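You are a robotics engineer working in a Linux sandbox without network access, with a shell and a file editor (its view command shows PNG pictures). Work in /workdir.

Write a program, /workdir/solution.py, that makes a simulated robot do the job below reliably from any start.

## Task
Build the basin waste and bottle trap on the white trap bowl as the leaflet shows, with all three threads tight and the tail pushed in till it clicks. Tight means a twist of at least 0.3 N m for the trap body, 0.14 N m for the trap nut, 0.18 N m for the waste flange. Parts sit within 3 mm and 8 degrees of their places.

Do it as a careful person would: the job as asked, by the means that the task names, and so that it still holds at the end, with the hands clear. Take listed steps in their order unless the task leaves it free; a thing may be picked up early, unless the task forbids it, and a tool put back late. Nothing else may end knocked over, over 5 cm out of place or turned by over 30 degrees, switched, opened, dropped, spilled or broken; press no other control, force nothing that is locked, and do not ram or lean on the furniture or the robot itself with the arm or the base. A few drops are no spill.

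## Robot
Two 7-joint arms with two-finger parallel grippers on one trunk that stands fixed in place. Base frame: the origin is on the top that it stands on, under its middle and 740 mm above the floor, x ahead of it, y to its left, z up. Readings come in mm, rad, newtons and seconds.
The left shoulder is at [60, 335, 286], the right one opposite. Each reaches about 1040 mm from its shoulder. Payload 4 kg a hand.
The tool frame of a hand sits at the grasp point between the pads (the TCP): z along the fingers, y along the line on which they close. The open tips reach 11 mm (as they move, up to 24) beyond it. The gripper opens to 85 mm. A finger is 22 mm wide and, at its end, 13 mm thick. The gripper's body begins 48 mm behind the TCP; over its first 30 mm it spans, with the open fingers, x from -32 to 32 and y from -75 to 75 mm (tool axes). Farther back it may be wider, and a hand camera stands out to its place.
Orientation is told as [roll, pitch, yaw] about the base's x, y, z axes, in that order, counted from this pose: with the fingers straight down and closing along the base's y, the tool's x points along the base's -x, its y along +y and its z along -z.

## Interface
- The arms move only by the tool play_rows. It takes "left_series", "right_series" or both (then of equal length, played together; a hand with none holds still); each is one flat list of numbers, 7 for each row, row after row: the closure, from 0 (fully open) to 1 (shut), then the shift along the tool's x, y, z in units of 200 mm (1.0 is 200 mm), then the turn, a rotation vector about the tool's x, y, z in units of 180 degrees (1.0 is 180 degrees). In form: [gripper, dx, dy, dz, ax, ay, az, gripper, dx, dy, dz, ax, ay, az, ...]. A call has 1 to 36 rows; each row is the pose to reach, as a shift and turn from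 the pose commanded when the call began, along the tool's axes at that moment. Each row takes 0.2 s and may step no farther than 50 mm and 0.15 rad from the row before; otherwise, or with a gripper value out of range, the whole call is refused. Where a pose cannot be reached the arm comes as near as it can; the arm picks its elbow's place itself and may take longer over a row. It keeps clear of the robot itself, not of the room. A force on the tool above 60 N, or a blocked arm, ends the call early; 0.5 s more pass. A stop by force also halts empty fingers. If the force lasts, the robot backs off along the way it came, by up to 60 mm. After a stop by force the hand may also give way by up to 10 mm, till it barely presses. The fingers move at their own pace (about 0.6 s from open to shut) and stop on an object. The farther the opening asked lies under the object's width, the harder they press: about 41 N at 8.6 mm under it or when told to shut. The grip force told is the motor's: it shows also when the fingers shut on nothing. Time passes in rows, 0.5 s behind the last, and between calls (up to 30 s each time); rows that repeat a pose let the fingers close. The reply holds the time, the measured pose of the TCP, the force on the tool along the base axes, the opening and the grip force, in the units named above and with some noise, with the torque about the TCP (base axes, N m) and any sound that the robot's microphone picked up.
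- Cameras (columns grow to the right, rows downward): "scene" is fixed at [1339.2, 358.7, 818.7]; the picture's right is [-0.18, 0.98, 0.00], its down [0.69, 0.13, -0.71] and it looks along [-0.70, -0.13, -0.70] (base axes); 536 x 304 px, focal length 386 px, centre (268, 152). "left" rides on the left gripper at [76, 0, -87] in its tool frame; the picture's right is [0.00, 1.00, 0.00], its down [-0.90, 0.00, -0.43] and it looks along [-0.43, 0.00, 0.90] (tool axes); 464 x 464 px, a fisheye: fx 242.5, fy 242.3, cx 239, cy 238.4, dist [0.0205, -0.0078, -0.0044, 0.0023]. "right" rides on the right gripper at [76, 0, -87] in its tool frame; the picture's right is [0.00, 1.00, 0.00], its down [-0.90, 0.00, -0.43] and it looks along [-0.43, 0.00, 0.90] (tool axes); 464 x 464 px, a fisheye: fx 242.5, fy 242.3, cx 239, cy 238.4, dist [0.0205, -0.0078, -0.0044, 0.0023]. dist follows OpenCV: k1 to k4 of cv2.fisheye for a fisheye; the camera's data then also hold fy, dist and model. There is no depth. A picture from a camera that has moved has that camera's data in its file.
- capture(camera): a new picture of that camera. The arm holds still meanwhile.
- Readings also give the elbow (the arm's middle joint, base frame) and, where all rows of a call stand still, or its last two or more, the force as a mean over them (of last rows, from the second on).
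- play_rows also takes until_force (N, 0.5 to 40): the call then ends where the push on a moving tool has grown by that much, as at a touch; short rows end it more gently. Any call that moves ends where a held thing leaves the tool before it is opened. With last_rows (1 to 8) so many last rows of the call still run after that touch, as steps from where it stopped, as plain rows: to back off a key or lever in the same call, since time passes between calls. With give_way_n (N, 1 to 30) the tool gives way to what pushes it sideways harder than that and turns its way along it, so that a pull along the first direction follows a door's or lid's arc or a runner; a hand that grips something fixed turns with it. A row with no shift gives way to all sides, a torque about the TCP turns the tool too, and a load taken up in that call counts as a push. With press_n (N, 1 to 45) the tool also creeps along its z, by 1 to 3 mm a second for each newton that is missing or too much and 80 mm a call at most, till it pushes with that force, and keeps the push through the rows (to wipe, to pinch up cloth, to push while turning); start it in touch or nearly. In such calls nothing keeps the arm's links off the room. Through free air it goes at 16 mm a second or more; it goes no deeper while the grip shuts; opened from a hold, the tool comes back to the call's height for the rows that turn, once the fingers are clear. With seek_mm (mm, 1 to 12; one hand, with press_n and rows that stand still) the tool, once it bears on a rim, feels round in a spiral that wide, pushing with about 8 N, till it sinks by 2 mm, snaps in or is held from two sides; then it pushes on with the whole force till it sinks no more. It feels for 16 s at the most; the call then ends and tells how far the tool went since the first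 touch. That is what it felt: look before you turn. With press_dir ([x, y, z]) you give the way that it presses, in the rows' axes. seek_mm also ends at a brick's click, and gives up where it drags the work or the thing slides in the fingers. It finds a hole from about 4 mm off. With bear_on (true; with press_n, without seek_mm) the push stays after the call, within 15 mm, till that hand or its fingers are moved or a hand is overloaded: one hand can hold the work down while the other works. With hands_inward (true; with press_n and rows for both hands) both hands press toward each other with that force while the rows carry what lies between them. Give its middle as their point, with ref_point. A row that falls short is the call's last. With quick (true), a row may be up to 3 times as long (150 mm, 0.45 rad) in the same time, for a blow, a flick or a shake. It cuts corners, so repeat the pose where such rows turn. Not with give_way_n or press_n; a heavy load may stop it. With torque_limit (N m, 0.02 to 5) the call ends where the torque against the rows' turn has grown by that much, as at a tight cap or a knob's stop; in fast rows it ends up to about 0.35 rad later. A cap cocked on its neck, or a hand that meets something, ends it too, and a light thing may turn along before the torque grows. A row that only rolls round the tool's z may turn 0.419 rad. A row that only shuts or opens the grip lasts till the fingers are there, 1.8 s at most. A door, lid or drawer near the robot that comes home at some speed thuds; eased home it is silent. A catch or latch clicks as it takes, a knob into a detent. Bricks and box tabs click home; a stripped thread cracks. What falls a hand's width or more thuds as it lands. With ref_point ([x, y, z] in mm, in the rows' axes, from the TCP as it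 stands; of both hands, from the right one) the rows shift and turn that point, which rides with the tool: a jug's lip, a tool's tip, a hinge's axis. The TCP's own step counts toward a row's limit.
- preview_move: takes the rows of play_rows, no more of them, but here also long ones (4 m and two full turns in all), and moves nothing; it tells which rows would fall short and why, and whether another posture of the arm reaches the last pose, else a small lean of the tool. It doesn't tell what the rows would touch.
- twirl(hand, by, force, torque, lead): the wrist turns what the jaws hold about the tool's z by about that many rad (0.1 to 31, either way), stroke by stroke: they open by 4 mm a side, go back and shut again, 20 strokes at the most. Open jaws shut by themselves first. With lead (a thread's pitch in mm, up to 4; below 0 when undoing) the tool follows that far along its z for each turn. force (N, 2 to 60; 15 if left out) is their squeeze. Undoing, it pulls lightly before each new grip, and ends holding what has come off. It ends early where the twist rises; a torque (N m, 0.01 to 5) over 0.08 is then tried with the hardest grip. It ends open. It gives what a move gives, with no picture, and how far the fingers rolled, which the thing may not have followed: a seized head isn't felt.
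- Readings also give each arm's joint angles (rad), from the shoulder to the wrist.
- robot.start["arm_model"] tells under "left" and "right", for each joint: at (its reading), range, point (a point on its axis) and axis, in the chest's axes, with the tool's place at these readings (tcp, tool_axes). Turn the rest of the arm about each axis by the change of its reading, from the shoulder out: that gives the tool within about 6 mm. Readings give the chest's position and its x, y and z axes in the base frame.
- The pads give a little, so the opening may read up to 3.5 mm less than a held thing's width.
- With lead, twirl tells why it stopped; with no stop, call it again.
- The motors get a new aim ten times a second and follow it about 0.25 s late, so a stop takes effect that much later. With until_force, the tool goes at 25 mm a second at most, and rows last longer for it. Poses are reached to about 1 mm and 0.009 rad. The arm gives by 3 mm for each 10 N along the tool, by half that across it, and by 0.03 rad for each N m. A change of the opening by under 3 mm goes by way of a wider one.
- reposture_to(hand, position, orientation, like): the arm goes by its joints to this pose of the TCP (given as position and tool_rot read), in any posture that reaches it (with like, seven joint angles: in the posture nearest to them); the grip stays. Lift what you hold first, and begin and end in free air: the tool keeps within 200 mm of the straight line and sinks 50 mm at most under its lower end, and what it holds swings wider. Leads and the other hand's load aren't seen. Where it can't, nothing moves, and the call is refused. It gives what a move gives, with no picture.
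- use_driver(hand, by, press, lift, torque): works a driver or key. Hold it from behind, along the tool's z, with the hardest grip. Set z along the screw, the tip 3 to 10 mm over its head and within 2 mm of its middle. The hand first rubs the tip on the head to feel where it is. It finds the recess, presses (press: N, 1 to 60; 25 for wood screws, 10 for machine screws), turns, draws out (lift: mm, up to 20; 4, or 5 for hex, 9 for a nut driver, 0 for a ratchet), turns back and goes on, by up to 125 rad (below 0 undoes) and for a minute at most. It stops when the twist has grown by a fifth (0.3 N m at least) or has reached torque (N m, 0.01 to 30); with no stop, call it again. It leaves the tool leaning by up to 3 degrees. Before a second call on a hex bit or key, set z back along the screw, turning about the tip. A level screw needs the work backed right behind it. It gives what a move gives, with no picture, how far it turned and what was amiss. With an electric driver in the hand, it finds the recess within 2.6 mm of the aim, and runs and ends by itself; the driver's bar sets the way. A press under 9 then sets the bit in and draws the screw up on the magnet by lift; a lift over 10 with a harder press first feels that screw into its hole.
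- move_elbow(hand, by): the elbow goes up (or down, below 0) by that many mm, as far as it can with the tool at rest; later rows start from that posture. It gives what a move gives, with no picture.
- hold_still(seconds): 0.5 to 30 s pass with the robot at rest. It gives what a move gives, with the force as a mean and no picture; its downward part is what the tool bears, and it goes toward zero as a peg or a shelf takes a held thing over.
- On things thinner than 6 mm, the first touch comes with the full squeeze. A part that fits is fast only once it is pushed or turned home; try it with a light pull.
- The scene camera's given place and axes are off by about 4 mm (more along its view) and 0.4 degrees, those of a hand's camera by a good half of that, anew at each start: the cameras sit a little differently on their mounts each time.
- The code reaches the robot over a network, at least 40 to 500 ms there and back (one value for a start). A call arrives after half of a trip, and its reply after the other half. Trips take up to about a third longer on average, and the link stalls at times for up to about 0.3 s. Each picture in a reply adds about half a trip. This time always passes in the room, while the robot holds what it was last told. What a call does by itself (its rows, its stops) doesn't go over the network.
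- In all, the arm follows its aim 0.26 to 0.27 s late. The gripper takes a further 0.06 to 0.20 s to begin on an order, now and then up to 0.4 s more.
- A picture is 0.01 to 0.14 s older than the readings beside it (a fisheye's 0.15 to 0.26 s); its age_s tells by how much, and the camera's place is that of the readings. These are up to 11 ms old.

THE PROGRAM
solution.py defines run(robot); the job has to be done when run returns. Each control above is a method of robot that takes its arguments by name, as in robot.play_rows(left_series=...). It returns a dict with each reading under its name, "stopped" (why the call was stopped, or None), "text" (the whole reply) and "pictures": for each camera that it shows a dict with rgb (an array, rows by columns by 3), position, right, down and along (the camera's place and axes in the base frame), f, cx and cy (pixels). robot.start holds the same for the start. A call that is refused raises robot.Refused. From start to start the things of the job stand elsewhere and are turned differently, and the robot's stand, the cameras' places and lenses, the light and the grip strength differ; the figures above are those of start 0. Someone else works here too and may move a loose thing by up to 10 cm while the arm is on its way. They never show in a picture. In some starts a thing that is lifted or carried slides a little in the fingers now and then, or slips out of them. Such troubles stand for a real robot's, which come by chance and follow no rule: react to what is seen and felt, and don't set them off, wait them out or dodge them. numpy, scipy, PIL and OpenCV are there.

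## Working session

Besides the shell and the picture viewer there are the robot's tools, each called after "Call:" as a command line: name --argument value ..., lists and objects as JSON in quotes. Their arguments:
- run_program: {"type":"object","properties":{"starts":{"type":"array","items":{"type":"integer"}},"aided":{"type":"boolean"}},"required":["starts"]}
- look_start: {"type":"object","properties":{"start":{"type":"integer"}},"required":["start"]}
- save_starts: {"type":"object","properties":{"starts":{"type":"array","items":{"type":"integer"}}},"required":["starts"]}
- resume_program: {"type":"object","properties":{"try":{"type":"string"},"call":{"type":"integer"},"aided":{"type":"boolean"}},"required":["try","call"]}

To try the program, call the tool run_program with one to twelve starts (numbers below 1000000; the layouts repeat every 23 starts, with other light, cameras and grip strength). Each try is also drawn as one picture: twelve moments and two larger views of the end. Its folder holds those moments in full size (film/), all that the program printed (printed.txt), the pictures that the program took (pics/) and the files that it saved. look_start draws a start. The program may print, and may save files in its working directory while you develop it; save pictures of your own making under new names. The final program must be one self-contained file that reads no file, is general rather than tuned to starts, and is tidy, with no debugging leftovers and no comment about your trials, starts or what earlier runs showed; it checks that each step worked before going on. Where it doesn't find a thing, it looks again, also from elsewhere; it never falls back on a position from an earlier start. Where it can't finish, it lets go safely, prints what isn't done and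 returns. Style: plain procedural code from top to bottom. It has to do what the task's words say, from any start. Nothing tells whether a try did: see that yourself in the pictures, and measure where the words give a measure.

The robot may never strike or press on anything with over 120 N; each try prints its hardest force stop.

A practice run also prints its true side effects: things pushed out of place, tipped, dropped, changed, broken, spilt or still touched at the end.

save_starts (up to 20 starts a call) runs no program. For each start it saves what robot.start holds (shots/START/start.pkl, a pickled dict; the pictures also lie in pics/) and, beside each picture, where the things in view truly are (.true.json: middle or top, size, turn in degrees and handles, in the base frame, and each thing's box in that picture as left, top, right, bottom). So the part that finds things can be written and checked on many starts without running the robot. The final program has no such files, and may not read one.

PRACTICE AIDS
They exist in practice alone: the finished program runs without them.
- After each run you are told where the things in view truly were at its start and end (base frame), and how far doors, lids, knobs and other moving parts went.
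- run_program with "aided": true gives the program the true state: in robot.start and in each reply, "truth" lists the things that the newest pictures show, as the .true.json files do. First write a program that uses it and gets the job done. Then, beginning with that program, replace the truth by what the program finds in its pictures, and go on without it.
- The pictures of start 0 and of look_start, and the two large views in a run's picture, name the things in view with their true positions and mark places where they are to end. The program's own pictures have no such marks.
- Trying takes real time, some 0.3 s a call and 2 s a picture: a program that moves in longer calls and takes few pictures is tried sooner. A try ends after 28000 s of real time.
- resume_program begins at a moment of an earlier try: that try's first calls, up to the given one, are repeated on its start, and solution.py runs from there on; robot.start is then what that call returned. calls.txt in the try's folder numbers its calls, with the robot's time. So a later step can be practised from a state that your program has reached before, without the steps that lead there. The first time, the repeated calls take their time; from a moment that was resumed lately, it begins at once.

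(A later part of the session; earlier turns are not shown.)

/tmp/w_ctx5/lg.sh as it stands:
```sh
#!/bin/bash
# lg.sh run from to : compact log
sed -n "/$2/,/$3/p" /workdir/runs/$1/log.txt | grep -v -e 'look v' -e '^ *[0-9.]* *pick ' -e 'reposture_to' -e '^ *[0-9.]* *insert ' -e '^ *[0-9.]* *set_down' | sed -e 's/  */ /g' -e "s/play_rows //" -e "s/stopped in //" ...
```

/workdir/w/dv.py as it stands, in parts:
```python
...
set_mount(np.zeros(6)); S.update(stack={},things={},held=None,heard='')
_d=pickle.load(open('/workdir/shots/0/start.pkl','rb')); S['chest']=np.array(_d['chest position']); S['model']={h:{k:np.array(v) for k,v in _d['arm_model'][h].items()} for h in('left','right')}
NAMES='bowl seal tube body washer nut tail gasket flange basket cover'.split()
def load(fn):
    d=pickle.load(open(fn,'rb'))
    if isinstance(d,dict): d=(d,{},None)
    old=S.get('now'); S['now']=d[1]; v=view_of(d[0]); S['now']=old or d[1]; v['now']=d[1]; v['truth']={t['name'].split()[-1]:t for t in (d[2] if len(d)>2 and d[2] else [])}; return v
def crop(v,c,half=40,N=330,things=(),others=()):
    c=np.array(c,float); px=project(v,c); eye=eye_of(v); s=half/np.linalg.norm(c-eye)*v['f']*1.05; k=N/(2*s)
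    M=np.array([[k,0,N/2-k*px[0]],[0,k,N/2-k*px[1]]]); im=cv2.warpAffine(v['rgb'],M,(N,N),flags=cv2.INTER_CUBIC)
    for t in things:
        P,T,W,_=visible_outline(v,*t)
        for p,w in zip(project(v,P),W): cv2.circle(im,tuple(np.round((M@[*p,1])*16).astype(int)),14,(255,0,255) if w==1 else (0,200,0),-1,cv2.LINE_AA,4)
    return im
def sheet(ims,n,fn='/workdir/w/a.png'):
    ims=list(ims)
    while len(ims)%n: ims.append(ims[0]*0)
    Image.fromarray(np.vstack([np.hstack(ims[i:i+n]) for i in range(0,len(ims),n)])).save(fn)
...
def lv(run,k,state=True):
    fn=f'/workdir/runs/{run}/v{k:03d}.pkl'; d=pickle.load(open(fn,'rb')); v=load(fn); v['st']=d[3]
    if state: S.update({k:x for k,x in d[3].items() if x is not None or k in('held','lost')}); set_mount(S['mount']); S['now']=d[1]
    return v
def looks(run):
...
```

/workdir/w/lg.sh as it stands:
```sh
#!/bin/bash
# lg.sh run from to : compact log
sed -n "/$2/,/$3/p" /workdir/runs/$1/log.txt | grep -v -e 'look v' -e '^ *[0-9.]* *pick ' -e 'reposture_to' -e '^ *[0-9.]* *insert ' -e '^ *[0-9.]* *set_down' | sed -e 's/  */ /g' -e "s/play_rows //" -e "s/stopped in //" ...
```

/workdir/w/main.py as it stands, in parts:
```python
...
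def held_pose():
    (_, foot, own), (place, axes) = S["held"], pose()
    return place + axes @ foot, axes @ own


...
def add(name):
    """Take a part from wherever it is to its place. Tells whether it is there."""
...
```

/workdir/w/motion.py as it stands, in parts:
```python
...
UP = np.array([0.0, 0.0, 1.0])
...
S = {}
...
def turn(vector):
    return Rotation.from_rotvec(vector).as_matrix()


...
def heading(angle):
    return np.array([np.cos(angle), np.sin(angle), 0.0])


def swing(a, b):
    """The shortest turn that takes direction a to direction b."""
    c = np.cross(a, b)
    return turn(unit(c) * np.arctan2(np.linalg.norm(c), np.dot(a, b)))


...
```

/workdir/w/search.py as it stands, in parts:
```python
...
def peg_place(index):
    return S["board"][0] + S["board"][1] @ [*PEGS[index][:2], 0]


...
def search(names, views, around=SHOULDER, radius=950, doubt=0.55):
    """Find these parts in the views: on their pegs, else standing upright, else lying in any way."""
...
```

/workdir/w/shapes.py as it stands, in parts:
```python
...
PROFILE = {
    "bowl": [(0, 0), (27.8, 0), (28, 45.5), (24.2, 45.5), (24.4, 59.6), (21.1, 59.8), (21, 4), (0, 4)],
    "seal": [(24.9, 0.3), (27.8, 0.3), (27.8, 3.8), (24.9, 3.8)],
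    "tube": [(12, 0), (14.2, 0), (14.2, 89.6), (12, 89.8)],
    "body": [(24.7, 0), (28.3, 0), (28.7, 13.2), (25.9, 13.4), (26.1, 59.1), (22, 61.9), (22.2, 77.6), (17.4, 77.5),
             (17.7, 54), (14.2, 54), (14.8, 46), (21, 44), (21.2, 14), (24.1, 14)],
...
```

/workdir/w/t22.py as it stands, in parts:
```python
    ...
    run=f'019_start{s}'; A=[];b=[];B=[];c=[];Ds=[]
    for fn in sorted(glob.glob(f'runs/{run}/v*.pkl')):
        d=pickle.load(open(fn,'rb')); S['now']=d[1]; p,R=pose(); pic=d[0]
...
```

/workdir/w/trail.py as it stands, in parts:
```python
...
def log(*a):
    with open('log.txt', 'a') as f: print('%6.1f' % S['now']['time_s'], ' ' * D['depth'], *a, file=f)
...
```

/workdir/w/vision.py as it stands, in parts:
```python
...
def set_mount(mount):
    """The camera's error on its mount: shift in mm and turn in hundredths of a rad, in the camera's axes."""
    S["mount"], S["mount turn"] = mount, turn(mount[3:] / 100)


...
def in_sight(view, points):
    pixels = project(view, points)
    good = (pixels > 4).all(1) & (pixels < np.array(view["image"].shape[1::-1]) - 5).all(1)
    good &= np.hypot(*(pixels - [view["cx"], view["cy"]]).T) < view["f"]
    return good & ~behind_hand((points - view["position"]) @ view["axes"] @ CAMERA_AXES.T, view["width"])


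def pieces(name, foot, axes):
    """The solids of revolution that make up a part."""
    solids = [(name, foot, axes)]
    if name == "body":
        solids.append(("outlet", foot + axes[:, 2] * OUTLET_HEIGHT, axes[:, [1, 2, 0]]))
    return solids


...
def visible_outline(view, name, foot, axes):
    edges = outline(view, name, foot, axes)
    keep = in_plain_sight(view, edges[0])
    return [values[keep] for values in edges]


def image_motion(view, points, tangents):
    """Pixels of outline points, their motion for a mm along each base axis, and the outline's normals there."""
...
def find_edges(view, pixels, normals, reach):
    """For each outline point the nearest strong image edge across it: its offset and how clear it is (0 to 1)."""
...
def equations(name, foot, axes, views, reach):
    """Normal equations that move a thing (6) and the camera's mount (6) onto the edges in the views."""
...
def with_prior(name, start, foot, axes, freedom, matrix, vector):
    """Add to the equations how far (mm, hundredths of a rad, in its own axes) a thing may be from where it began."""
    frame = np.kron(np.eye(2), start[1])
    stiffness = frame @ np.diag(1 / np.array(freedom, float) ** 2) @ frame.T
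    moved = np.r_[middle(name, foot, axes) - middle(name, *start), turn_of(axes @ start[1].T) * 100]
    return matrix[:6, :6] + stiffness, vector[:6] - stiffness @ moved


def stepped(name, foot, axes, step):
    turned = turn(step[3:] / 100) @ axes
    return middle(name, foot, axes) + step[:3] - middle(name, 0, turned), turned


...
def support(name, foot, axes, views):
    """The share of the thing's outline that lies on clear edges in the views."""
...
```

```bash
cd /workdir; for x in "60 gasket" "65 gasket" "63 seal" "66 seal"; do set -- $x; echo "== $x"; N=17 W=185 w/lg.sh 021_start$1 "add $2" 'END'; done
```

```text
== 60 gasket
 738.6 add gasket #331
 738.6 grasp gasket ('[632.5 345.0 45.7]', 'yaw -105 lean 0 w 54')
 752.9 confirm gasket True m 1.04/1.07 [633.1 344.5 24.0] TRUE [633 345] z[24.0, 29.0] T0
 752.9 grasp gasket ('[633.1 344.5 45.7]', 'yaw -105 lean 0 w 54')
 765.2 picked held [-0.3 -0.0 22.9] pitch -0.1 w 53.9 world [632.8 344.5 53.6]
 767.7 > {} left [539.7, 216.9, 140.6] F [-0.2, -0.7, 0.3] Mz -0.02 0.0 w 0.0 j [ 0. -0.9] row 9 : the held thing left the tool; the commanded pose is now the measured one #350
 767.7 GO FAILED [398.7 21.0 224.1] at [539.7 216.9 140.6]
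 768.5 > {} left [539.6, 218.5, 140.6] F [-0.2, -0.2, 0.0] Mz -0.02 -0.03 w 0.0 j [ 0. -0.9] heard: thud #351
 768.5 hunt gasket 0 #351
 773.3 > {} left [539.8, 217.8, 210.0] F [-0.3, 0.1, 0.2] Mz -0.02 -0.02 w 85.3 j [-0.6 1.3] heard: thud, thud #352
 782.5 search False cpu 0 mount [ 2.65 -0.74 0.28 -0.4 -0.39 0.19] gasket MISSING
 782.5 hunt gasket 1 #360
 782.5 survey 0.0 #360
 817.9 search False cpu 9 mount [ 2.65 -0.74 0.28 -0.4 -0.39 0.19] gasket MISSING | flange [512.2 393.6 14.0] | basket [721.3 517.7 0.0] | cover [715.0 314.7 0.0]
 817.9 surveyed True mount [ 2.65 -0.74 0.28 -0.4 -0.39 0.19]
 817.9 hunt gasket 2 #388
 817.9 survey -0.4 #388
== 65 gasket
 781.9 add gasket #362
 781.9 grasp gasket ('[638.9 334.5 45.7]', 'yaw -105 lean 0 w 54')
 797.4 confirm gasket False m 0.85/0.39 TRUE [639 335] z[24.0, 29.0] T0
 797.4 picked EMPTY
 797.4 hunt gasket 0 #370
 812.9 search True cpu 0 mount [ 1.81 1.39 1.16 0.11 0.26 -0.6 ] gasket [638.8 334.3 24.0]
 812.9 grasp gasket ('[638.8 334.3 45.7]', 'yaw -90 lean 0 w 54')
 825.0 confirm gasket True m 1.03/0.92 [638.9 334.0 24.0] TRUE [639 335] z[24.0, 29.0] T0
 825.0 grasp gasket ('[638.9 334.0 45.7]', 'yaw -90 lean 0 w 54')
 839.2 picked held [-0.1 0.0 21.9] pitch 0.0 w 52.9 world [638.3 333.4 54.5]
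 843.0 > {} left [450.6, 91.6, 216.5] F [-1.1, -1.9, 1.2] Mz 0.01 -0.04 w 0.0 j [-0.4 -0.9] heard: thud|row 16 : the held thing left the tool; the commanded pose is now the measured one
 843.0 GO FAILED [407.0 30.9 223.1] at [450.6 91.6 216.5]
 843.9 hunt gasket 1 #399
 843.9 survey 0.0 #399
 877.8 search True cpu 7 mount [ 1.81 1.39 1.16 0.11 0.26 -0.6 ] gasket [468.1 65.0 0.0] | flange [539.8 338.0 14.0] | basket [578.5 176.9 0.0] | cover [741.8 329.0 0.0]
 877.8 surveyed True mount [ 1.81 1.39 1.16 0.11 0.26 -0.6 ]
 877.8 grasp gasket None
== 63 seal
 205.5 add seal #86
 205.5 grasp seal ('[520.1 215.7 45.2]', 'yaw 105 lean 0 w 56')
 219.8 confirm seal True m 0.94/0.98 [519.8 216.1 24.0] TRUE [520 216] z[24.0, 28.0] T0
 219.8 grasp seal ('[519.8 216.1 45.3]', 'yaw 105 lean 0 w 56')
 232.9 picked held [-0.2 -0.0 21.0] pitch 0.0 w 56.0 world [520.1 215.4 53.8]
 241.1 slid False held [0.4 0.0 18.5] pitch 0.0 w 56.0 world [408.2 31.0 83.3] TRUE [408 31] z[81.0, 88.0] T2 m 0.97
 249.4 > {'until_force': 5} left [409.4, 30.4, 80.1] F [-0.3, 1.4, 1.3] Mz -0.01 0.02 w 56.0 j [ 0.3 -0.3] row 7 : touch #111
 267.9 > {'press_n': 10, 'seek_mm': 3} left [408.8, 29.6, 74.5] F [-1.8, -1.4, 8.7] Mz -0.07 0.07 w 56.0 j [ 0.2 -0.3] the left tool went since the first touch: [-0.6, -0.2, -5.2] #113
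 269.0 lowered False held [0.4 0.0 18.5] pitch 0.0 w 56.0 world [409.0 29.1 55.9] T1.6@53 
 278.4 slid True held [-0.2 0.0 18.2] pitch 21.1 w 56.0 world [408.0 30.6 80.9] T21.5@-10 TRUE [409 31] z[68.0, 97.0] T20 m 0.98
 278.4 landing ('[271.6 -28.0 22.1]', 'lean 15')
 292.2 slid True held [-0.2 0.0 17.9] pitch 19.0 w 56.0 world [279.2 -29.3 28.4] T3.5@-29 TRUE [279 -29] z[25.0, 35.0] T6 m 0.90
 292.2 landing ('[272.3 -28.3 21.9]', 'lean 13')
 303.8 slid True held [-1.0 0.0 17.2] pitch 17.5 w 54.9 world [273.3 -29.9 29.3] T4.6@-27 TRUE [274 -30] z[25.0, 37.0] T7 m 0.88
 303.8 landing ('[273.6 -28.9 21.9]', 'lean 12')
 315.2 slid True held [-1.1 0.0 17.2] pitch 17.1 w 54.9 world [276.0 -29.1 30.4] T5.3@-23 TRUE [276 -29] z[25.0, 38.0] T7 m 0.87
 318.6 > {'until_force': 4} left [273.2, -28.4, 39.8] F [-0.3, 1.3, 0.2] Mz -0.02 -0.01 w 54.9 j [ 0.2 -0.7] row 6 : touch #137
== 66 seal
 174.7 add seal #87
 174.7 grasp seal ('[520.0 215.7 45.3]', 'yaw 120 lean 0 w 56')
 188.0 confirm seal True m 0.95/0.94 [519.9 215.8 24.0] TRUE [520 216] z[24.0, 28.0] T0
 188.0 grasp seal ('[519.9 215.8 45.3]', 'yaw 120 lean 0 w 56')
 200.1 picked held [0.5 0.0 21.8] pitch -0.1 w 55.3 world [520.9 215.5 54.2]
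 200.9 > {} left [521.5, 215.4, 76.7] F [1.1, 0.1, 2.1] Mz 0.03 0.0 w 0.0 j [0.1 0.9] row 1 : the held thing left the tool; the commanded pose is now the measured one #104
 200.9 GO FAILED [406.5 31.3 103.6] at [521.5 215.4 76.7]
 201.8 hunt seal 0 #105
 214.1 search True cpu 0 mount [ 0.85 2.89 2.4 -0.21 -0.09 0.15] seal [518.9 214.0 24.0]
 214.1 grasp seal ('[518.9 214.0 45.2]', 'yaw -105 lean 0 w 56')
 228.3 confirm seal False m 0.65/0.59 TRUE [517 210] z[15.0, 36.0] T16
 228.3 picked EMPTY
 228.3 hunt seal 1 #122
 228.3 survey 0.0 #122
 267.0 search True cpu 11 mount [ 0.85 2.89 2.4 -0.21 -0.09 0.15] seal [518.6 214.0 24.0] | tube [407.9 316.1 24.0] | body [493.1 426.3 14.0] | washer [360.5 239.4 0.0] | nut [583.0 281
 267.0 surveyed True mount [ 0.85 2.89 2.4 -0.21 -0.09 0.15]
 267.0 grasp seal ('[518.6 214.0 45.2]', 'yaw 135 lean 0 w 56')
```

```bash
cd /workdir; N=28 W=175 w/lg.sh 021_start62 "add washer" 'END'; for s in $(seq 59 70); do echo "$s: $(grep -c 'left the tool' runs/021_start$s/log.txt) lost; $(grep -E 'picked held|slid|add (seal|gasket|tube|flange)' runs/021_start$s/log.txt | sed -n '/add seal/,/add tube/p;/add gasket/,/add flange/p' | grep -v add | sed -E 's/.*(picked|slid) [A-Za-z]* ?held \[([-0-9.]+) [-0-9.]+ ([-0-9.]+)\] pitch ([-0-9.]+) w ([0-9.]+).*/\1 \2,\3,p\4,w\5;/' | sed 's/picked/P/;s/slid //' | head -9 | tr '\n' ' ')"; done
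```

```text
 524.6 add washer #248
 524.6 grasp washer ('[728.4 608.0 25.0]', 'yaw -120 lean 5 w 39')
 544.1 confirm washer True m 1.03/0.83 [729.3 608.6 0.0] TRUE [729 609] z[0.0, 9.0] T0
 544.1 grasp washer ('[728.5 607.3 25.0]', 'yaw -120 lean 5 w 39')
 557.3 picked held [0.5 -0.0 25.1] pitch 4.8 w 38.8 world [730.0 609.8 29.5]
 562.9 > {} left [463.4, 130.6, 161.8] F [-0.7, -2.8, 0.6] Mz 0.01 -0.04 w 0.0 j [-0.1 -0.6] heard: thud|row 25 : the held thing left the tool; the commanded pose is now the m
 562.9 GO FAILED [408.3 30.1 174.6] at [463.4 130.6 161.8]
 563.8 hunt washer 0 #268
 577.8 search True cpu 2 mount [ 0.2 0.74 -2.91 0.16 0.13 -0.02] washer [526.3 236.1 23.1] T30.5@-128
 577.8 grasp washer ('[518.5 226.0 44.7]', 'yaw -143 lean 31 w 39')
 595.5 confirm washer False m 0.61/0.58 TRUE [523 231] z[26.0, 45.0] T13
 595.5 picked EMPTY
 595.5 hunt washer 1 #285
 595.5 survey 0.0 #285
 632.4 search True cpu 46 mount [ 0.2 0.74 -2.91 0.16 0.13 -0.02] washer [525.0 230.6 20.5] T13.6@-176 | nut [498.0 213.3 6.8] T15.9@-134 | tail [611.7 519.9 24.0] | gasket [6
 632.4 surveyed True mount [ 0.2 0.74 -2.91 0.16 0.13 -0.02]
 632.4 grasp washer ('[519.1 230.2 44.9]', 'yaw -146 lean 14 w 39')
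 675.1 confirm washer False m 0.50/0.43 TRUE [523 231] z[26.0, 45.0] T13
 675.1 picked EMPTY
 675.1 hunt washer 2 #322
 690.3 search False cpu 2 mount [ 0.2 0.74 -2.91 0.16 0.13 -0.02] washer MISSING
 690.3 hunt washer 3 #331
 690.3 survey -0.4 #331
 726.7 search True cpu 48 mount [ 0.2 0.74 -2.91 0.16 0.13 -0.02] washer [519.6 230.9 24.6] T21.5@7 | nut [497.9 213.3 6.8] T15.6@-134 | tail [611.7 519.9 24.0] | gasket [674.
 726.7 surveyed True mount [ 0.2 0.74 -2.91 0.16 0.13 -0.02]
 726.7 grasp washer ('[528.8 232.0 47.9]', 'yaw -143 lean 22 w 39')
 769.4 confirm washer False m 0.49/0.63 TRUE [523 231] z[26.0, 45.0] T13
 769.4 picked EMPTY
59: 1 lost; P -0.3,22.0,p0.3,w55.6; 0.2,21.0,p0.1,w55.6; P 0.3,21.7,p0.0,w52.8; P 0.5,21.6,p-0.4,w53.1; 0.5,20.6,p-0.7,w53.1; 
60: 1 lost; P 0.1,21.1,p-0.2,w55.4; 0.6,19.8,p-0.4,w55.4; P -0.3,22.9,p-0.1,w53.9; 
61: 0 lost; P 0.0,21.0,p0.2,w55.5; 0.0,18.8,p0.4,w55.5; P -0.3,20.6,p0.0,w53.3; 0.1,19.3,p-0.3,w53.3; 
62: 2 lost; P 0.7,21.2,p-0.0,w56.1; 0.5,18.9,p0.3,w56.1; 
63: 1 lost; P -0.2,21.0,p0.0,w56.0; 0.4,18.5,p0.0,w56.0; -0.2,18.2,p21.1,w56.0; -0.2,17.9,p19.0,w56.0; -1.0,17.2,p17.5,w54.9; -1.1,17.2,p17.1,w54.9; P -0.2,21.4,p-0.2,w55.7; -0.2,20.4,p0.4,w55.7; -0.2,20.4,p0.4,w5.2; 
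64: 0 lost; P -0.8,21.9,p-0.0,w55.5; -0.7,21.0,p0.2,w55.5; P -0.1,21.0,p0.1,w53.8; 0.2,19.6,p0.0,w53.8; 
65: 2 lost; P 0.9,21.9,p-0.0,w55.8; P -0.1,21.9,p0.0,w52.9; 
66: 2 lost; P 0.5,21.8,p-0.1,w55.3; 
67: 2 lost; P 0.4,22.1,p0.0,w55.6; 0.4,21.1,p-0.0,w55.6; 0.4,21.1,p-0.0,w5.1; P -0.2,21.3,p-0.2,w55.7; 0.5,19.9,p-0.2,w55.7; P 0.5,21.8,p0.0,w54.0; 0.5,19.8,p0.1,w54.0; 
68: 0 lost; P 0.3,22.0,p0.3,w55.4; 0.4,20.9,p0.4,w55.4; P 0.2,21.4,p-0.1,w53.1; 0.6,19.6,p-0.6,w53.1; 
69: 0 lost; P 0.1,20.5,p-0.2,w55.0; 0.7,17.2,p-0.2,w55.0; 0.6,17.3,p-0.2,w55.0; P -0.3,21.5,p0.1,w54.0; -0.3,20.7,p0.5,w54.0; 
70: 0 lost; P -0.1,21.5,p0.1,w55.7; 0.3,20.4,p0.1,w55.7; P 0.1,21.1,p-0.1,w53.8; 1.2,19.1,p-0.8,w53.8; 
```

```bash
cd /workdir; cat > w/ev.py <<'EOF'
import re,sys,glob
for d in sorted(glob.glob(f'/workdir/runs/{sys.argv[1]}_start*'),key=lambda d:int(d.split('start')[1])):
    out=[];cur=None;last=None;tp=0
    for l in open(d+'/log.txt'):
        t=float(l[:6]) if re.match(r' *\d+\.\d ',l) else 0
        m=re.search(r' add (\w+)',l)
        if m: cur=m[1]
        m=re.search(r'(picked|slid \w+) held \[(\S+) \S+ (\S+)\] pitch (\S+) w (\S+)',l)
        if m:
            v=[float(m[i]) for i in (2,3,4)]
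            if m[1]=='picked': tp=t
            elif (v[1]-last[1]>1.2 or abs(v[0]-last[0])>2 or abs(v[2]-last[2])>3 or v[1]-last[1]<-4): out.append(f'{cur} moved x{v[0]-last[0]:+.1f} z{v[1]-last[1]:+.1f} p{v[2]-last[2]:+.0f}')
            last=v
        if 'left the tool' in l: out.append(f'{cur} LOST@{t:.0f}(+{t-tp:.0f}s z{re.search(r"left .[^,]*,[^,]*, ([0-9]+)",l)[1]})')
        if 'seek_mm' in l: out.append(f'{cur} seek')
        if 'lowered False' in l: out.append(f'{cur} notlow')
        if 'screwed False' in l: out.append(f'{cur} notscrewed')
        if re.search(r'check \w+ (LOOSE|MISSING)',l): out.append(f'{cur} '+re.search(r'LOOSE|MISSING',l)[0])
        if re.search(r'confirm \w+ False',l): out.append(f'{cur} unconf')
        if 'crack' in l: out.append(f'{cur} CRACK')
        if 'CRASH' in l: out.append('CRASH')
        if re.search(r' set_down',l) and cur!='bowl': out.append(f'{cur} setdown')
    o=[]
    for x in out:
        if o and o[-1][0]==x: o[-1][1]+=1
        else: o.append([x,1])
    print(d.split('start')[1],'; '.join(x+(f'*{n}' if n>1 else '') for x,n in o)[:int(sys.argv[2]) if len(sys.argv)>2 else 420])
EOF
python3 w/ev.py 021
```

```text
59 washer setdown; washer moved x+0.5 z-0.9 p+4; gasket unconf; gasket LOST@813(+3s z157)
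60 washer seek; gasket LOST@768(+2s z140)
61 body setdown; body unconf; washer moved x+2.1 z-3.9 p+7; washer seek; washer notlow; washer moved x-2.2 z+0.4 p+4; washer seek; washer notlow; washer seek; washer notlow; washer setdown; gasket unconf; gasket seek; flange setdown; flange seek; basket moved x-0.5 z+2.0 p-1
62 tube LOST@269(+4s z204); tube MISSING; washer LOST@563(+6s z161); washer unconf*4
63 seal seek; seal notlow; seal moved x-0.6 z-0.3 p+21; seal setdown; seal unconf*2; seal LOST@661(+16s z87); seal seek; seal notlow; seal setdown; seal unconf*2
64 bowl unconf; washer seek; washer LOOSE; nut setdown
65 seal LOST@197(+5s z109); seal LOOSE; seal unconf; gasket unconf; gasket LOST@843(+4s z216)
66 seal LOST@201(+1s z76); seal unconf*2; seal LOST@362(+162s z47); seal unconf*2
67 bowl LOST@112(+2s z183); seal LOST@270(+13s z89); seal seek; seal notlow; seal setdown; seal unconf; seal seek; body seek; washer unconf; washer moved x-1.4 z-0.5 p+4; washer setdown; gasket seek; basket setdown; basket moved x-0.9 z-2.4 p+4; basket seek
68 tube seek; washer moved x+2.2 z-2.8 p+8; washer seek; washer notlow; washer moved x-2.5 z+1.6 p-5; washer seek; gasket unconf; gasket seek
69 flange seek; basket moved x-0.2 z+1.4 p-1
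70 washer unconf*2; washer seek; flange moved x+2.3 z-1.9 p+4; flange seek; basket moved x-0.3 z+2.0 p-1; cover moved x+3.2 z-3.3 p-0; cover seek
```

```bash
cd /workdir; for s in 54 58; do grep -v skip runs/020_start$s/log.txt | sed -E 's/ +/ /g; s/\| [^|]*\| [^|]*\| [^|]*\|/|/' | cut -c1-140; done; cat > w/t29.py <<'EOF'
exec(open('w/dv.py').read())
ims=[]
for s,n in ((59,'seal'),(69,'seal'),(68,'gasket'),(70,'gasket'),(61,'washer'),(68,'washer')):
    run=f'021_start{s}'; k=[k for k,m,w in looks(run) if m==n and w=='slid'][0]; v=lv(run,k); t=v['truth'][n]
    ims.append(crop(v,t['centre'],48,460))
sheet(ims,3)
EOF
python3 w/t29.py
```

```text
 45.5 seal tip 0.3 sq 2 dz 0.1/-0.0 w 55.7 f 7 | x-0.1 z16.5 T2 | x-0.5 z16.9 T2 w 55.7
 74.9 seal tip 0.3 sq 4 dz -0.9/-0.3 w 56.2 f 13 | x0.2 z16.5 T3 | x0.7 z16.3 T3 w 56.2
 107.9 seal tip -3 sq 2 dz 0.2/0.5 w 55.4 f 5 | x0.5 z14.3 T0 | x0.5 z14.3 T0 w 55.4
 145.3 gasket tip 0.3 sq 2 dz 0.8/0.7 w 54.0 f 10 | x-1.5 z18.5 T2 | x-0.8 z17.9 T2 w 54.0
 175.1 gasket tip 0.3 sq 99 dz 1.0/1.5 w 54.0 f 36 | x-1.0 z17.4 T2 | x-1.0 z17.7 T2 w 54.0
 208.0 gasket tip -2 sq 4 dz -0.1/0.3 w 53.6 f 18 | x-1.1 z15.1 T4 | x-1.5 z14.4 T4 w 53.6
 45.7 seal tip 0.3 sq 2 dz 1.4/1.4 w 55.9 f 8 | x0.9 z19.3 T1 | x0.1 z19.1 T1 w 55.7
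 78.0 seal tip 0.3 sq 4 dz -0.5/-0.4 w 55.8 f 15 | x1.3 z15.9 T2 | x0.5 z15.9 T2 w 55.8
 110.7 seal tip -3 sq 2 dz -1.4/-1.5 w 55.6 f 8 | x0.5 z9.0 T8 | x0.9 z9.0 T8 w 55.6
 143.7 seal tip -3 sq 99 dz 0.5/0.6 w 56.3 f 30 | x1.0 z15.3 T0 | x1.2 z15.4 T0 w 56.3
 179.3 gasket tip 0.3 sq 2 dz 0.4/0.8 w 53.9 f 11 | x-0.3 z17.1 T4 | x0.1 z16.7 T4 w 53.9
 212.4 gasket tip 0.3 sq 99 dz -0.4/-0.0 w 53.9 f 30 | x0.6 z15.5 T2 | x0.7 z15.6 T2 w 53.9
```

View /workdir/w/a.png

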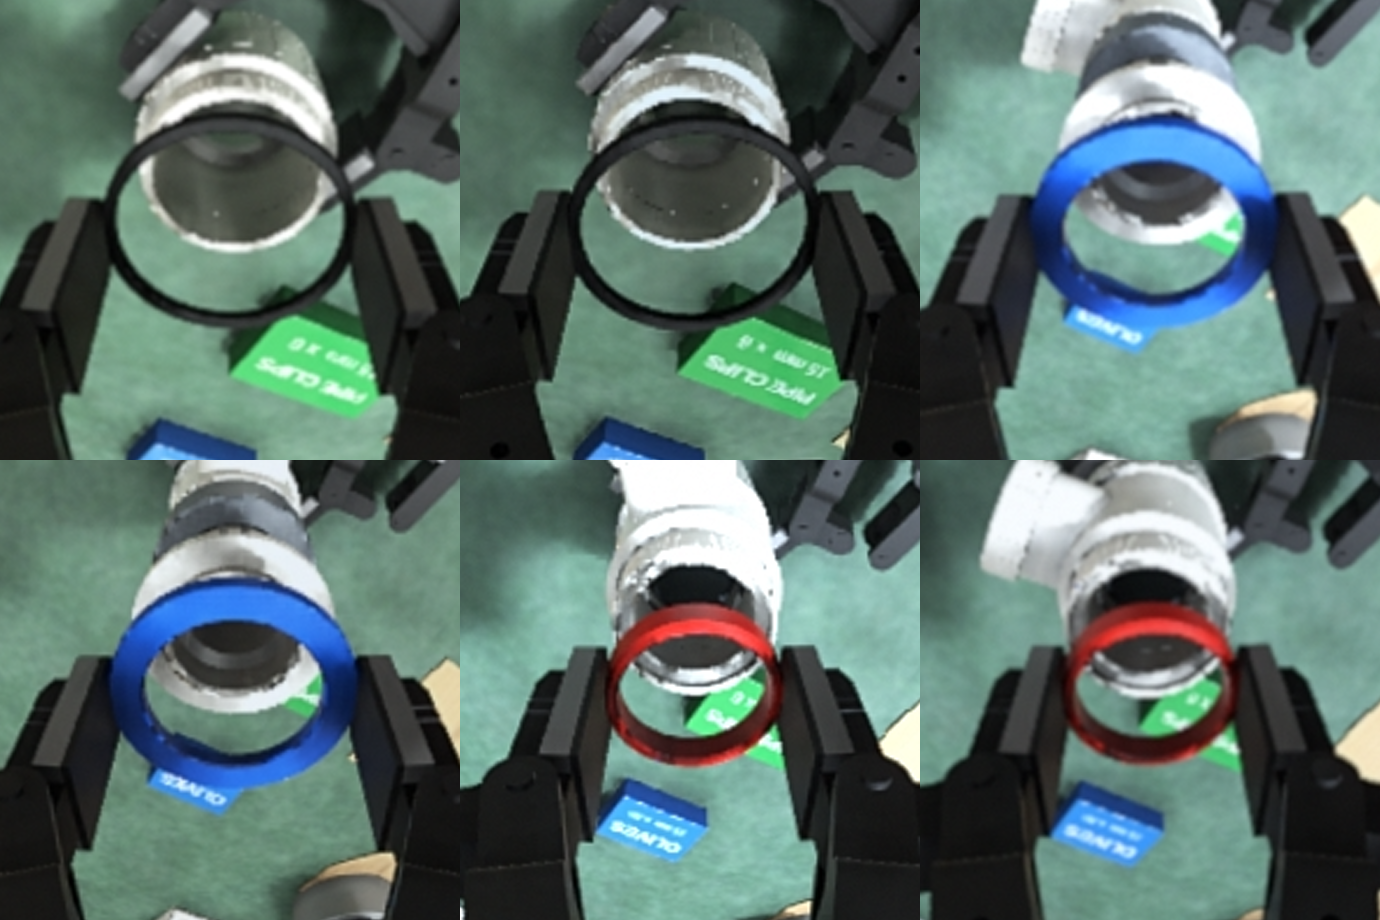

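```bash
cd /workdir; cat > w/t30.py <<'EOF'
exec(open('w/dv.py').read())
ims=[]
run='021_start68'; n=len(glob.glob(f'runs/{run}/v*.pkl')); vs=[lv(run,k) for k in range(9,n)]
for i in range(6):
    c=peg_place(i)+UP*24
    need={0:'seal',1:'tube',2:'gasket',3:'tail'}.get(i)
    good=[v for v in vs if in_sight(v,c+np.array([[0,0,0],[25,25,0],[-25,-25,0],[25,-25,0],[-25,25,0]])).all() and (not need or need in v['st']['stack'])]
    v=min(good,key=lambda v:np.linalg.norm(v['position']-c)); print(i,np.linalg.norm(v['position']-c),v['position']-c); ims.append(crop(v,c,45,380))
for s,nm in ((62,'washer'),(66,'seal')):
    run=f'021_start{s}'; ks=[k for k,m,w in looks(run) if m==nm and w=='confirm']; v=lv(run,ks[-1] if s==62 else ks[6]); ims.append(crop(v,v['truth'][nm]['centre'],45,380))
sheet(ims,4)
# who else moved?
for d in sorted(glob.glob('runs/019_*')+glob.glob('runs/021_*')):
    first={};out={}
    for fn in sorted(glob.glob(d+'/v*.pkl')):
        p=pickle.load(open(fn,'rb'))
        for t in p[2] or []:
            nm=t['name']; k=nm.split()[-1]; first.setdefault(nm,t['centre']); cur=[x for x in NAMES if x not in p[3]['stack']]
            if np.linalg.norm(np.subtract(t['centre'],first[nm]))>8 and k not in p[3]['stack'] and cur and k!=cur[0]: out[nm]=np.subtract(t['centre'],first[nm])
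    if out: print(d,out)
EOF
python3 w/t30.py
```

```text
0 149.40623664666109 [-73.79  24.36 127.61]
1 129.3175187405013 [ 13.67  32.53 124.41]
2 162.62695042639865 [ 68.2   -0.77 147.63]
3 288.3423713345832 [ 61.23 -74.01 271.87]
4 184.19442726362936 [100.46  73.11 135.98]
5 143.5558565848922 [ 43.56  15.04 135.96]
runs/021_start63 {'clip pack': array([-2., 31.,  0.])}
```

View /workdir/w/a.png

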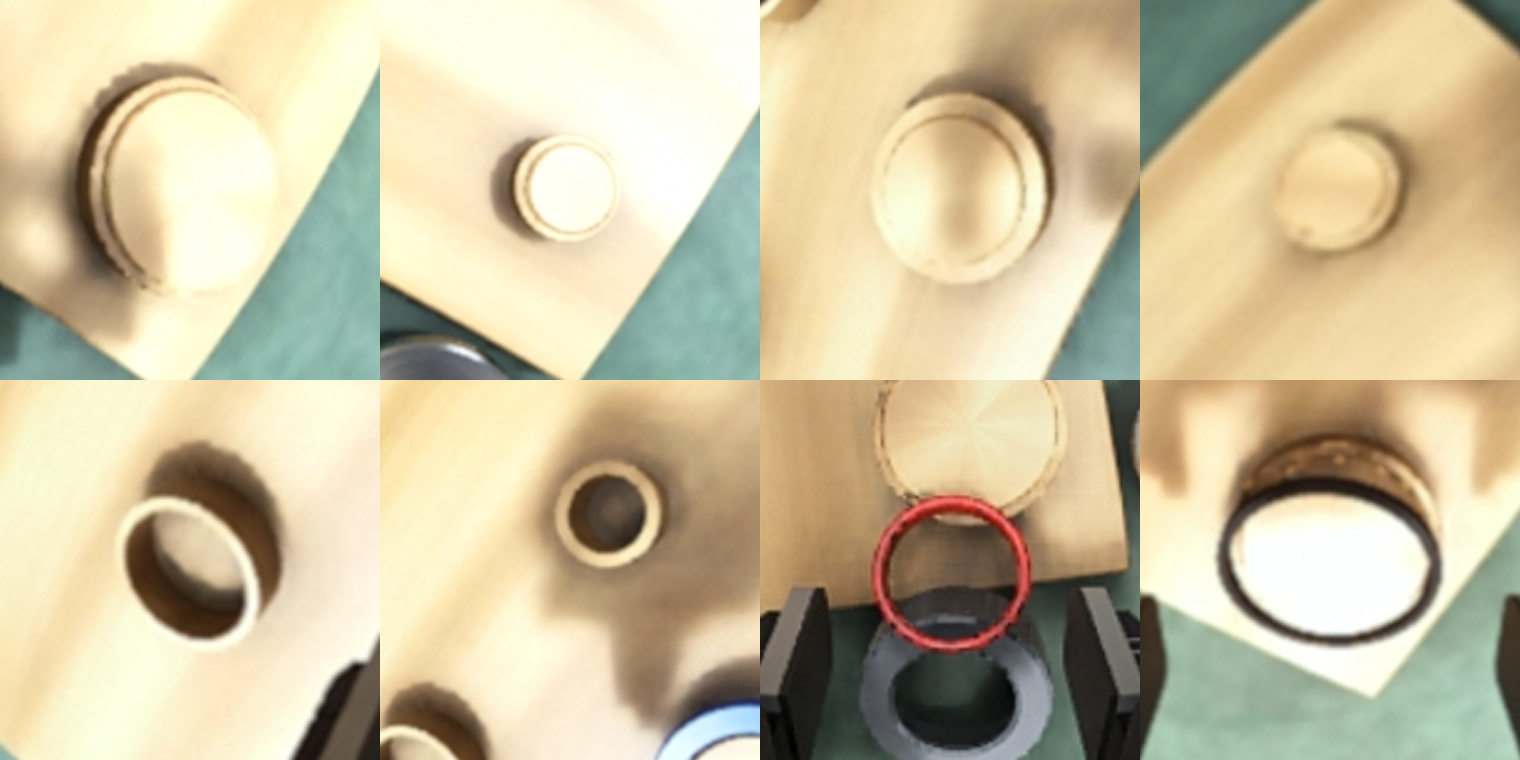

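```bash
cd /workdir; cat > w/t31.py <<'EOF'
import re,glob,numpy as np
np.set_printoptions(precision=1,suppress=True,linewidth=200)
on=dict(seal='bowl',tube='bowl',body='bowl',washer='body',nut='body',tail='nut',gasket='tail',flange='tail',basket='flange',cover='basket')
R={}
for d in sorted(glob.glob('runs/021_*')):
    ax={};cur=None;done=set();touch=None
    for l in open(d+'/log.txt'):
        m=re.search(r' add (\w+)',l)
        if m: cur=m[1]
        m=re.search(r' bowl \[ *(\S+) +(\S+) ',l)
        if m and 'right' in l: ax['bowl']=np.array([float(m[1]),float(m[2])])
        m=re.search(r'check (\w+) SEATED \[(\S+) (\S+) ',l)
        if m: ax[m[1]]=np.array([float(m[2]),float(m[3])])
        if 'seek_mm' in l: touch=1
        m=re.search(r'lowered (\w+) held.*world \[(\S+) (\S+) (\S+)\]',l)
        if m and cur not in done:
            done.add(cur); R.setdefault(cur,[]).append('%s%.1f,%.1f z%.1f'%('S' if touch else '',*(np.array([float(m[2]),float(m[3])])-ax[on[cur]]),float(m[4])))
        if m: touch=None
    if len(ax)==11: print(d[-2:],np.array([ax[k]-ax['bowl'] for k in ax][1:]).ravel())
for k in R: print(k,' | '.join(R[k]))
EOF
python3 w/t31.py; grep -h "check " runs/021_*/log.txt | sed -E 's/.*check (\w+) (\w+).*flat m ([0-9.]+) alt m ([0-9.]+).*/\1 \3\/\4/' | sort -s -k1,1 | awk '{a[$1]=a[$1]" "$2} END{for(k in a) print k,a[k]}'
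```

```text
59 [ 0.1 -0.1  0.  -0.2  0.1 -0.3  0.7 -0.6  0.  -0.3  0.  -0.2 -0.5 -0.3 -0.1 -0.9 -0.2 -0.9  0.2 -1. ]
61 [-0.1  0.3  0.2  0.7  0.4 -0.3 -0.2 -0.2  0.2 -0.5 -0.1 -0.3  0.2 -1.2 -0.2 -1.1 -0.1 -1.7  0.2 -0.9]
64 [ 0.1  0.2 -0.4 -0.3  0.2 -0.2 -0.5  0.1  0.6 -0.1  0.5 -0.1  1.  -0.3  0.6 -0.3  0.  -0.1  0.1 -1. ]
67 [ 0.2  1.5  0.   0.5  0.5  1.  -0.6  0.9 -0.1  1.2  0.1  1.4  0.4  1.1  0.1  0.9 -0.5  0.6 -1.1  0.5]
68 [-0.1  0.2  0.6 -0.3  0.2 -0.4  0.2  0.2  0.7 -0.3  0.6 -0.4  1.5 -1.3  0.6 -0.8  0.5 -1.1 -0.  -1.1]
69 [ 0.1  0.2  0.3  0.8  0.3  0.2 -0.   0.3  0.6  0.1  0.1  0.2  0.2 -0.6 -0.1 -0.4  0.8 -0.4 -1.2 -0.1]
70 [-0.3 -0.4 -0.1 -0.3  0.  -0.1 -0.8  0.4  0.2 -0.3  0.2  0.  -0.3 -0.5  0.  -0.8  0.3 -1.   0.5  0.3]
seal 0.3,0.4 z51.6 | -0.4,-0.2 z52.9 | 0.2,0.3 z51.5 | 0.5,0.8 z51.4 | S0.7,-1.5 z55.9 | -0.1,-0.8 z52.7 | S-3.9,-19.9 z62.9 | -0.1,1.2 z52.1 | 0.3,0.0 z53.3 | 1.1,0.4 z52.3
tube -0.4,0.2 z4.4 | -0.1,-1.0 z4.7 | 0.7,-0.1 z4.5 | 0.6,0.3 z4.3 | -0.8,-0.1 z4.9 | -0.7,0.6 z4.3 | 0.1,0.9 z4.5 | S1.5,-0.3 z3.8 | 0.1,0.7 z4.2 | 0.0,-0.1 z5.2
body 1.0,-0.2 z56.8 | 0.3,-0.5 z56.6 | 0.4,0.3 z56.3 | 0.6,-1.0 z56.6 | -0.1,0.4 z57.1 | 0.7,-0.6 z56.4 | S-0.5,0.2 z56.2 | 0.1,0.2 z56.4 | 0.4,0.4 z56.5 | -0.2,0.3 z57.7
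washer 0.4,0.2 z127.5 | S1.5,2.2 z127.3 | S-0.2,-1.4 z129.3 | S-2.5,0.8 z127.9 | -0.2,1.0 z126.8 | -1.9,0.3 z127.5 | S1.7,1.0 z130.7 | 0.2,0.2 z126.5 | S1.2,1.0 z127.7
nut 0.3,0.2 z123.9 | 0.3,-0.1 z124.0 | 0.0,0.0 z123.9 | 0.9,0.0 z124.2 | 0.3,0.0 z123.7 | 0.0,0.2 z124.3 | 0.4,0.5 z123.7 | 0.0,0.7 z123.6 | 0.2,0.2 z124.0
tail 0.7,0.1 z99.1 | 0.2,-1.4 z99.2 | -0.1,0.6 z98.8 | 0.3,-0.1 z99.1 | 0.6,-0.5 z98.8 | 0.6,0.5 z98.7 | 1.6,0.1 z98.7 | -0.3,0.5 z99.0 | 0.6,0.6 z99.2
gasket -0.8,0.6 z175.1 | S1.3,-1.8 z175.1 | 0.4,0.1 z175.5 | S0.8,-0.1 z174.5 | S1.3,-0.9 z174.3 | -0.3,-0.3 z175.1 | 0.2,0.0 z176.1
flange -0.5,0.5 z174.6 | S-1.8,0.9 z174.9 | 0.8,1.4 z174.5 | 0.9,0.0 z174.7 | 0.6,0.9 z174.4 | S-1.9,0.9 z174.9 | S-0.7,0.9 z174.8
basket 0.0,0.0 z166.5 | -0.7,0.0 z164.4 | -0.6,0.2 z166.3 | S-0.8,0.1 z167.3 | -0.2,0.0 z165.2 | 0.8,0.5 z165.0 | -0.3,-0.1 z164.0
cover -0.1,0.0 z192.6 | 0.6,0.5 z193.0 | 1.5,-1.4 z194.6 | -0.9,-0.7 z194.1 | 0.7,-0.4 z194.1 | -0.7,0.2 z195.1 | S2.3,1.0 z195.2
tail  0.95/0.24 0.96/0.23 0.97/0.24 0.98/0.28 0.98/0.23 0.93/0.25 0.92/0.27 0.97/0.25 0.96/0.24
flange  0.79/0.53 0.79/0.57 0.92/0.68 0.85/0.64 0.80/0.55 0.86/0.61 0.91/0.63
basket  0.75/0.42 0.81/0.51 0.84/0.48 0.85/0.44 0.70/0.41 0.80/0.46 0.84/0.47
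washer  0.85/0.72 0.74/0.72 0.87/0.79 0.74/0.92 0.86/0.75 0.80/0.75 0.90/0.79 0.65/0.63 0.96/0.77 0.90/0.83
nut  0.84/0.74 0.87/0.75 0.91/0.59 0.92/0.59 0.84/0.58 0.85/0.76 0.89/0.73 0.89/0.75 0.85/0.56
body  0.97/0.49 0.86/0.45 0.92/0.43 1.05/0.53 1.01/0.51 0.87/0.41 0.92/0.48 0.87/0.42 0.90/0.47 0.95/0.42
gasket  0.86/0.73 0.90/0.70 0.97/0.78 0.93/0.68 0.90/0.65 0.90/0.77 0.93/0.84
tube  0.75/0.39 0.80/0.44 0.90/0.42 0.19/0.35 0.88/0.49 0.85/0.43 0.82/0.41 0.77/0.40 0.78/0.38 0.81/0.41 0.80/0.39
seal  0.90/0.94 0.96/0.77 0.87/0.87 0.90/0.88 0.92/0.84 0.74/0.93 0.87/0.75 0.85/0.85 0.90/0.90 0.94/0.87 0.91/0.76
cover  0.87/0.67 0.77/0.48 0.86/0.69 0.75/0.60 0.82/0.54 0.86/0.71 0.85/0.78
```

```bash
cd /workdir; cat > w/sg.py <<'EOF'
# sightings with truth from aided runs
import re
HT=dict(bowl=60,seal=4,tube=90,body=78,washer=9,nut=21,tail=81,gasket=5,flange=18,basket=42,cover=26)
def groups(run):
    out=[];ks=[];cur=None
    for l in open(f'/workdir/runs/{run}/log.txt'):
        m=re.search(r' add (\w+)',l)
        if m: cur=m[1]
        m=re.search(r'look v(\d+)',l)
        if m: ks.append(int(m[1])); continue
        m=re.match(r' *[\d.]+ +(confirm|slid|check|bowl|search) ',l)
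        if m:
            if ks and m[1]!='search': out.append((m[1],cur,ks[-3:],l))
            ks=[]
    return out
def tmid(n,t):
    c=np.array(t['centre'],float)-(n=='body')*11*heading(np.radians(t['yaw'])); c[2]=(c[2]+sum(t['foot_top_z']))/3; return c
def sightings(run):
    out=[]
    for kind,n,ks,l in groups(run):
        vs=[lv(run,k) for k in ks]; t=vs[-1]['truth'].get(n); t0=vs[0]['truth'].get(n)
        if not t or not t0 or t0['centre']!=t['centre']: continue
        c=tmid(n,t); yaw=turn(UP*np.radians(t['yaw']))
        if kind=='slid':
            if not S['held'] or t['tilt']>8 or S['now']['left_width']<6: continue
            R=held_pose()[1]; R=swing(R[:,2],UP)@R if n!='body' else yaw
            out.append(dict(kind=kind,n=n,foot=c-UP*HT[n]/2,R=R,vs=vs,fr=[.12,.12,.1,1+t['tilt']*2,1+t['tilt']*2,30],stack=dict(S['stack']),t=t,c=c,ks=ks))
        elif t['tilt']==0 or (kind!='confirm' and t['tilt']<=1):
            f=np.r_[c[:2],t['foot_top_z'][0]]
            out.append(dict(kind=kind,n=n,foot=f,R=yaw,vs=vs,fr=[.3,.3,.03 if kind=='confirm' else .06,.05,.05,5],stack=dict(S['stack']),t=t,c=c,ks=ks))
    return out
EOF
cat > w/t32.py <<'EOF'
exec(open('w/dv.py').read()); exec(open('w/sg.py').read())
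base={n:np.array(p,float) for n,p in PROFILE.items() if n!='barrel'}
D={}
for s in range(59,71):
    run=f'021_start{s}'; sg=sightings(run); lv(run,9); m0=S['mount'].copy(); sv=[lv(run,k,False) for k in range(9)]
    for g in sg:
        for v in g['vs']: v.pop('field'); v.pop('free')
    D[s]=dict(sg=sg,m=m0,m0=m0,board=(S['board'],sv))
    for g in sg: g['p']=(g['foot'],g['R'])
def cal(d,reach):
    set_mount(d['m']); stiff=np.diag(1/np.array([1.5,1.5,3,.4,.4,.4])**2); total,pull,blocks=stiff.copy(),-stiff@S['mount'],[]
    for g in d['sg']:
        S['stack']=g['stack']; M,V=equations(g['n'],*g['p'],g['vs'],reach); own,op=with_prior(g['n'],(g['foot'],g['R']),*g['p'],g['fr'],M,V)
        b=np.linalg.solve(own,np.c_[M[:6,6:],op]); total+=M[6:,6:]-M[6:,:6]@b[:,:6]; pull+=V[6:]-M[6:,:6]@b[:,6]; blocks.append(b)
    step=np.linalg.solve(total,pull); d['m']=S['mount']+1.2*step; set_mount(d['m'])
    for g,b in zip(d['sg'],blocks): g['p']=stepped(g['n'],*g['p'],1.2*(b[:,6]-b[:,:6]@step))
for d in D.values():
    for r in (4,3): cal(d,r)
for it in range(9):
    H={n:np.zeros((2*len(p)+1,)*2) for n,p in base.items()}; b={n:np.zeros(2*len(p)+1) for n,p in base.items()}; sup={}
    for s,d in D.items():
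        cal(d,2.5)
        for g in d['sg']:
            n=g['n']; f,R=g['p']; S['stack']=g['stack']
            if it in(0,8): sup.setdefault(n,{}).setdefault(g['kind'],[]).append(support(n,f,R,g['vs']))
            for v in g['vs']:
                P,Tn,W,G=visible_outline(v,n,f,R)
                if len(P)<8: continue
                px,mo,N=image_motion(v,P,Tn); off,cle=find_edges(v,px,N,2.5); w=W*cle/(1+(off/1.)**2)**2; sl=np.einsum('kni,ni->nk',mo,N)
                for nm,ff,RR in pieces(n,f,R):
                    k=(G>=100)==(nm=='outlet'); L=(P[k]-ff)@RR; gg_=sl[k]@RR; gr=(gg_[:,:2]*L[:,:2]).sum(1)/np.hypot(L[:,0],L[:,1]); gg=G[k]%100; m_=len(PROFILE[nm]); J=np.zeros((k.sum(),2*m_+1)); e=np.arange(k.sum()); i0=gg.astype(int); side=gg!=i0
                    J[e,2*i0]=np.where(side,gr/2,gr); J[e,2*i0+1]=np.where(side,0,gg_[:,2]); J[e,2*((i0+1)%m_)]+=side*gr/2
                    H[nm]+=J.T@(J*w[k,None]); b[nm]+=J.T@(w*off)[k]
    for n in base:
        d_=np.r_[(np.array(PROFILE[n])-base[n]).ravel(),0]; K=np.eye(len(d_))*40
        x=1.4*np.linalg.solve(H[n]+K,b[n]-K@d_); PROFILE[n]=[tuple(c) for c in np.array(PROFILE[n])+x[:-1].reshape(-1,2)]
    PROFILE['barrel']=PROFILE['body']
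    for f in (section,seen_from,extent,bulk): f.cache_clear()
    if sup: print(it,{n:[round(float(np.mean(v)),2) for v in d.values()] for n,d in sup.items()},flush=True)
for n in base: print(n,[tuple(round(float(x),1) for x in c) for c in PROFILE[n]])
print('mount - survey',np.mean([d['m']-d['m0'] for d in D.values()],0),np.std([d['m']-d['m0'] for d in D.values()],0),'mean',np.mean([d['m'] for d in D.values()],0))
pickle.dump((PROFILE,{s:d['m'] for s,d in D.items()}),open('w/cal2.pkl','wb'))
EOF
time python3 w/t32.py; free -g | head -2
```

```text
0 {'bowl': [0.71, 0.6, 0.68], 'seal': [0.67, 0.63, 0.64], 'tube': [0.68, 0.48, 0.55], 'body': [0.48, 0.43, 0.49], 'washer': [0.55, 0.65, 0.56], 'nut': [0.59, 0.58, 0.64], 'tail': [0.51, 0.55, 0.58], 'gasket': [0.75, 0.56, 0.69], 'flange': [0.54, 0.53, 0.51], 'basket': [0.65, 0.46, 0.5], 'cover': [0.67, 0.41, 0.57]}
8 {'bowl': [0.71, 0.62, 0.68], 'seal': [0.71, 0.63, 0.65], 'tube': [0.68, 0.48, 0.57], 'body': [0.54, 0.49, 0.54], 'washer': [0.61, 0.7, 0.61], 'nut': [0.59, 0.65, 0.66], 'tail': [0.57, 0.58, 0.62], 'gasket': [0.75, 0.65, 0.68], 'flange': [0.57, 0.57, 0.52], 'basket': [0.65, 0.48, 0.5], 'cover': [0.73, 0.48, 0.62]}
bowl [(0.0, 0.0), (27.9, 0.5), (28.1, 45.5), (24.1, 45.4), (24.6, 59.1), (21.2, 59.9), (21.2, 4.1), (0.0, 4.0)]
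seal [(24.7, 0.5), (27.8, 0.3), (28.0, 3.2), (24.5, 3.1)]
tube [(12.0, 0.0), (14.5, -0.1), (14.2, 89.4), (12.0, 90.0)]
body [(25.0, 0.1), (28.5, -0.0), (28.7, 13.3), (25.8, 13.4), (26.0, 59.1), (21.7, 61.9), (22.1, 77.6), (17.6, 78.0), (17.7, 54.0), (13.9, 53.8), (15.4, 46.4), (21.0, 44.0), (21.7, 14.2), (24.1, 14.0)]
outlet [(13.0, 18.0), (17.1, 17.9), (17.0, 39.7), (18.7, 38.7), (19.2, 50.3), (13.3, 49.7)]
washer [(16.4, 1.1), (16.8, 1.3), (19.3, 8.0), (16.5, 8.4)]
nut [(23.2, 0.1), (26.3, 0.1), (26.3, 19.9), (16.6, 19.4), (17.3, 18.5), (22.5, 17.0)]
tail [(13.4, 0.0), (15.8, 0.1), (16.7, 63.0), (26.1, 71.2), (27.2, 76.1), (18.7, 75.7), (16.8, 81.1), (16.2, 79.7), (16.8, 68.1), (13.0, 67.0)]
gasket [(19.3, 0.4), (25.3, 1.0), (26.8, 4.9), (19.6, 4.8)]
flange [(13.5, -0.1), (16.0, 0.0), (16.0, 11.0), (27.8, 12.0), (29.0, 17.1), (16.0, 16.6), (16.0, 14.9), (13.7, 13.9)]
basket [(0.0, 0.0), (12.3, -0.1), (12.3, 17.0), (15.0, 17.1), (15.4, 18.6), (10.7, 18.6), (10.6, 2.0), (5.1, 2.0), (4.1, 41.8), (0.0, 42.0)]
cover [(4.5, 0.0), (7.4, 0.0), (7.4, 15.0), (22.0, 15.5), (23.9, 21.0), (0.0, 26.0), (0.0, 15.0), (4.5, 15.0)]
mount - survey [-0.62 -0.24  0.66  0.    0.22 -0.01] [0.24 0.27 0.16 0.11 0.15 0.24] mean [ 0.22 -0.08  1.25 -0.12  0.31  0.03]
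               total        used        free      shared  buff/cache   available
Mem:               3           0           3           0           0           3
real	2m8.893s
user	1m59.522s
sys	0m5.546s
```

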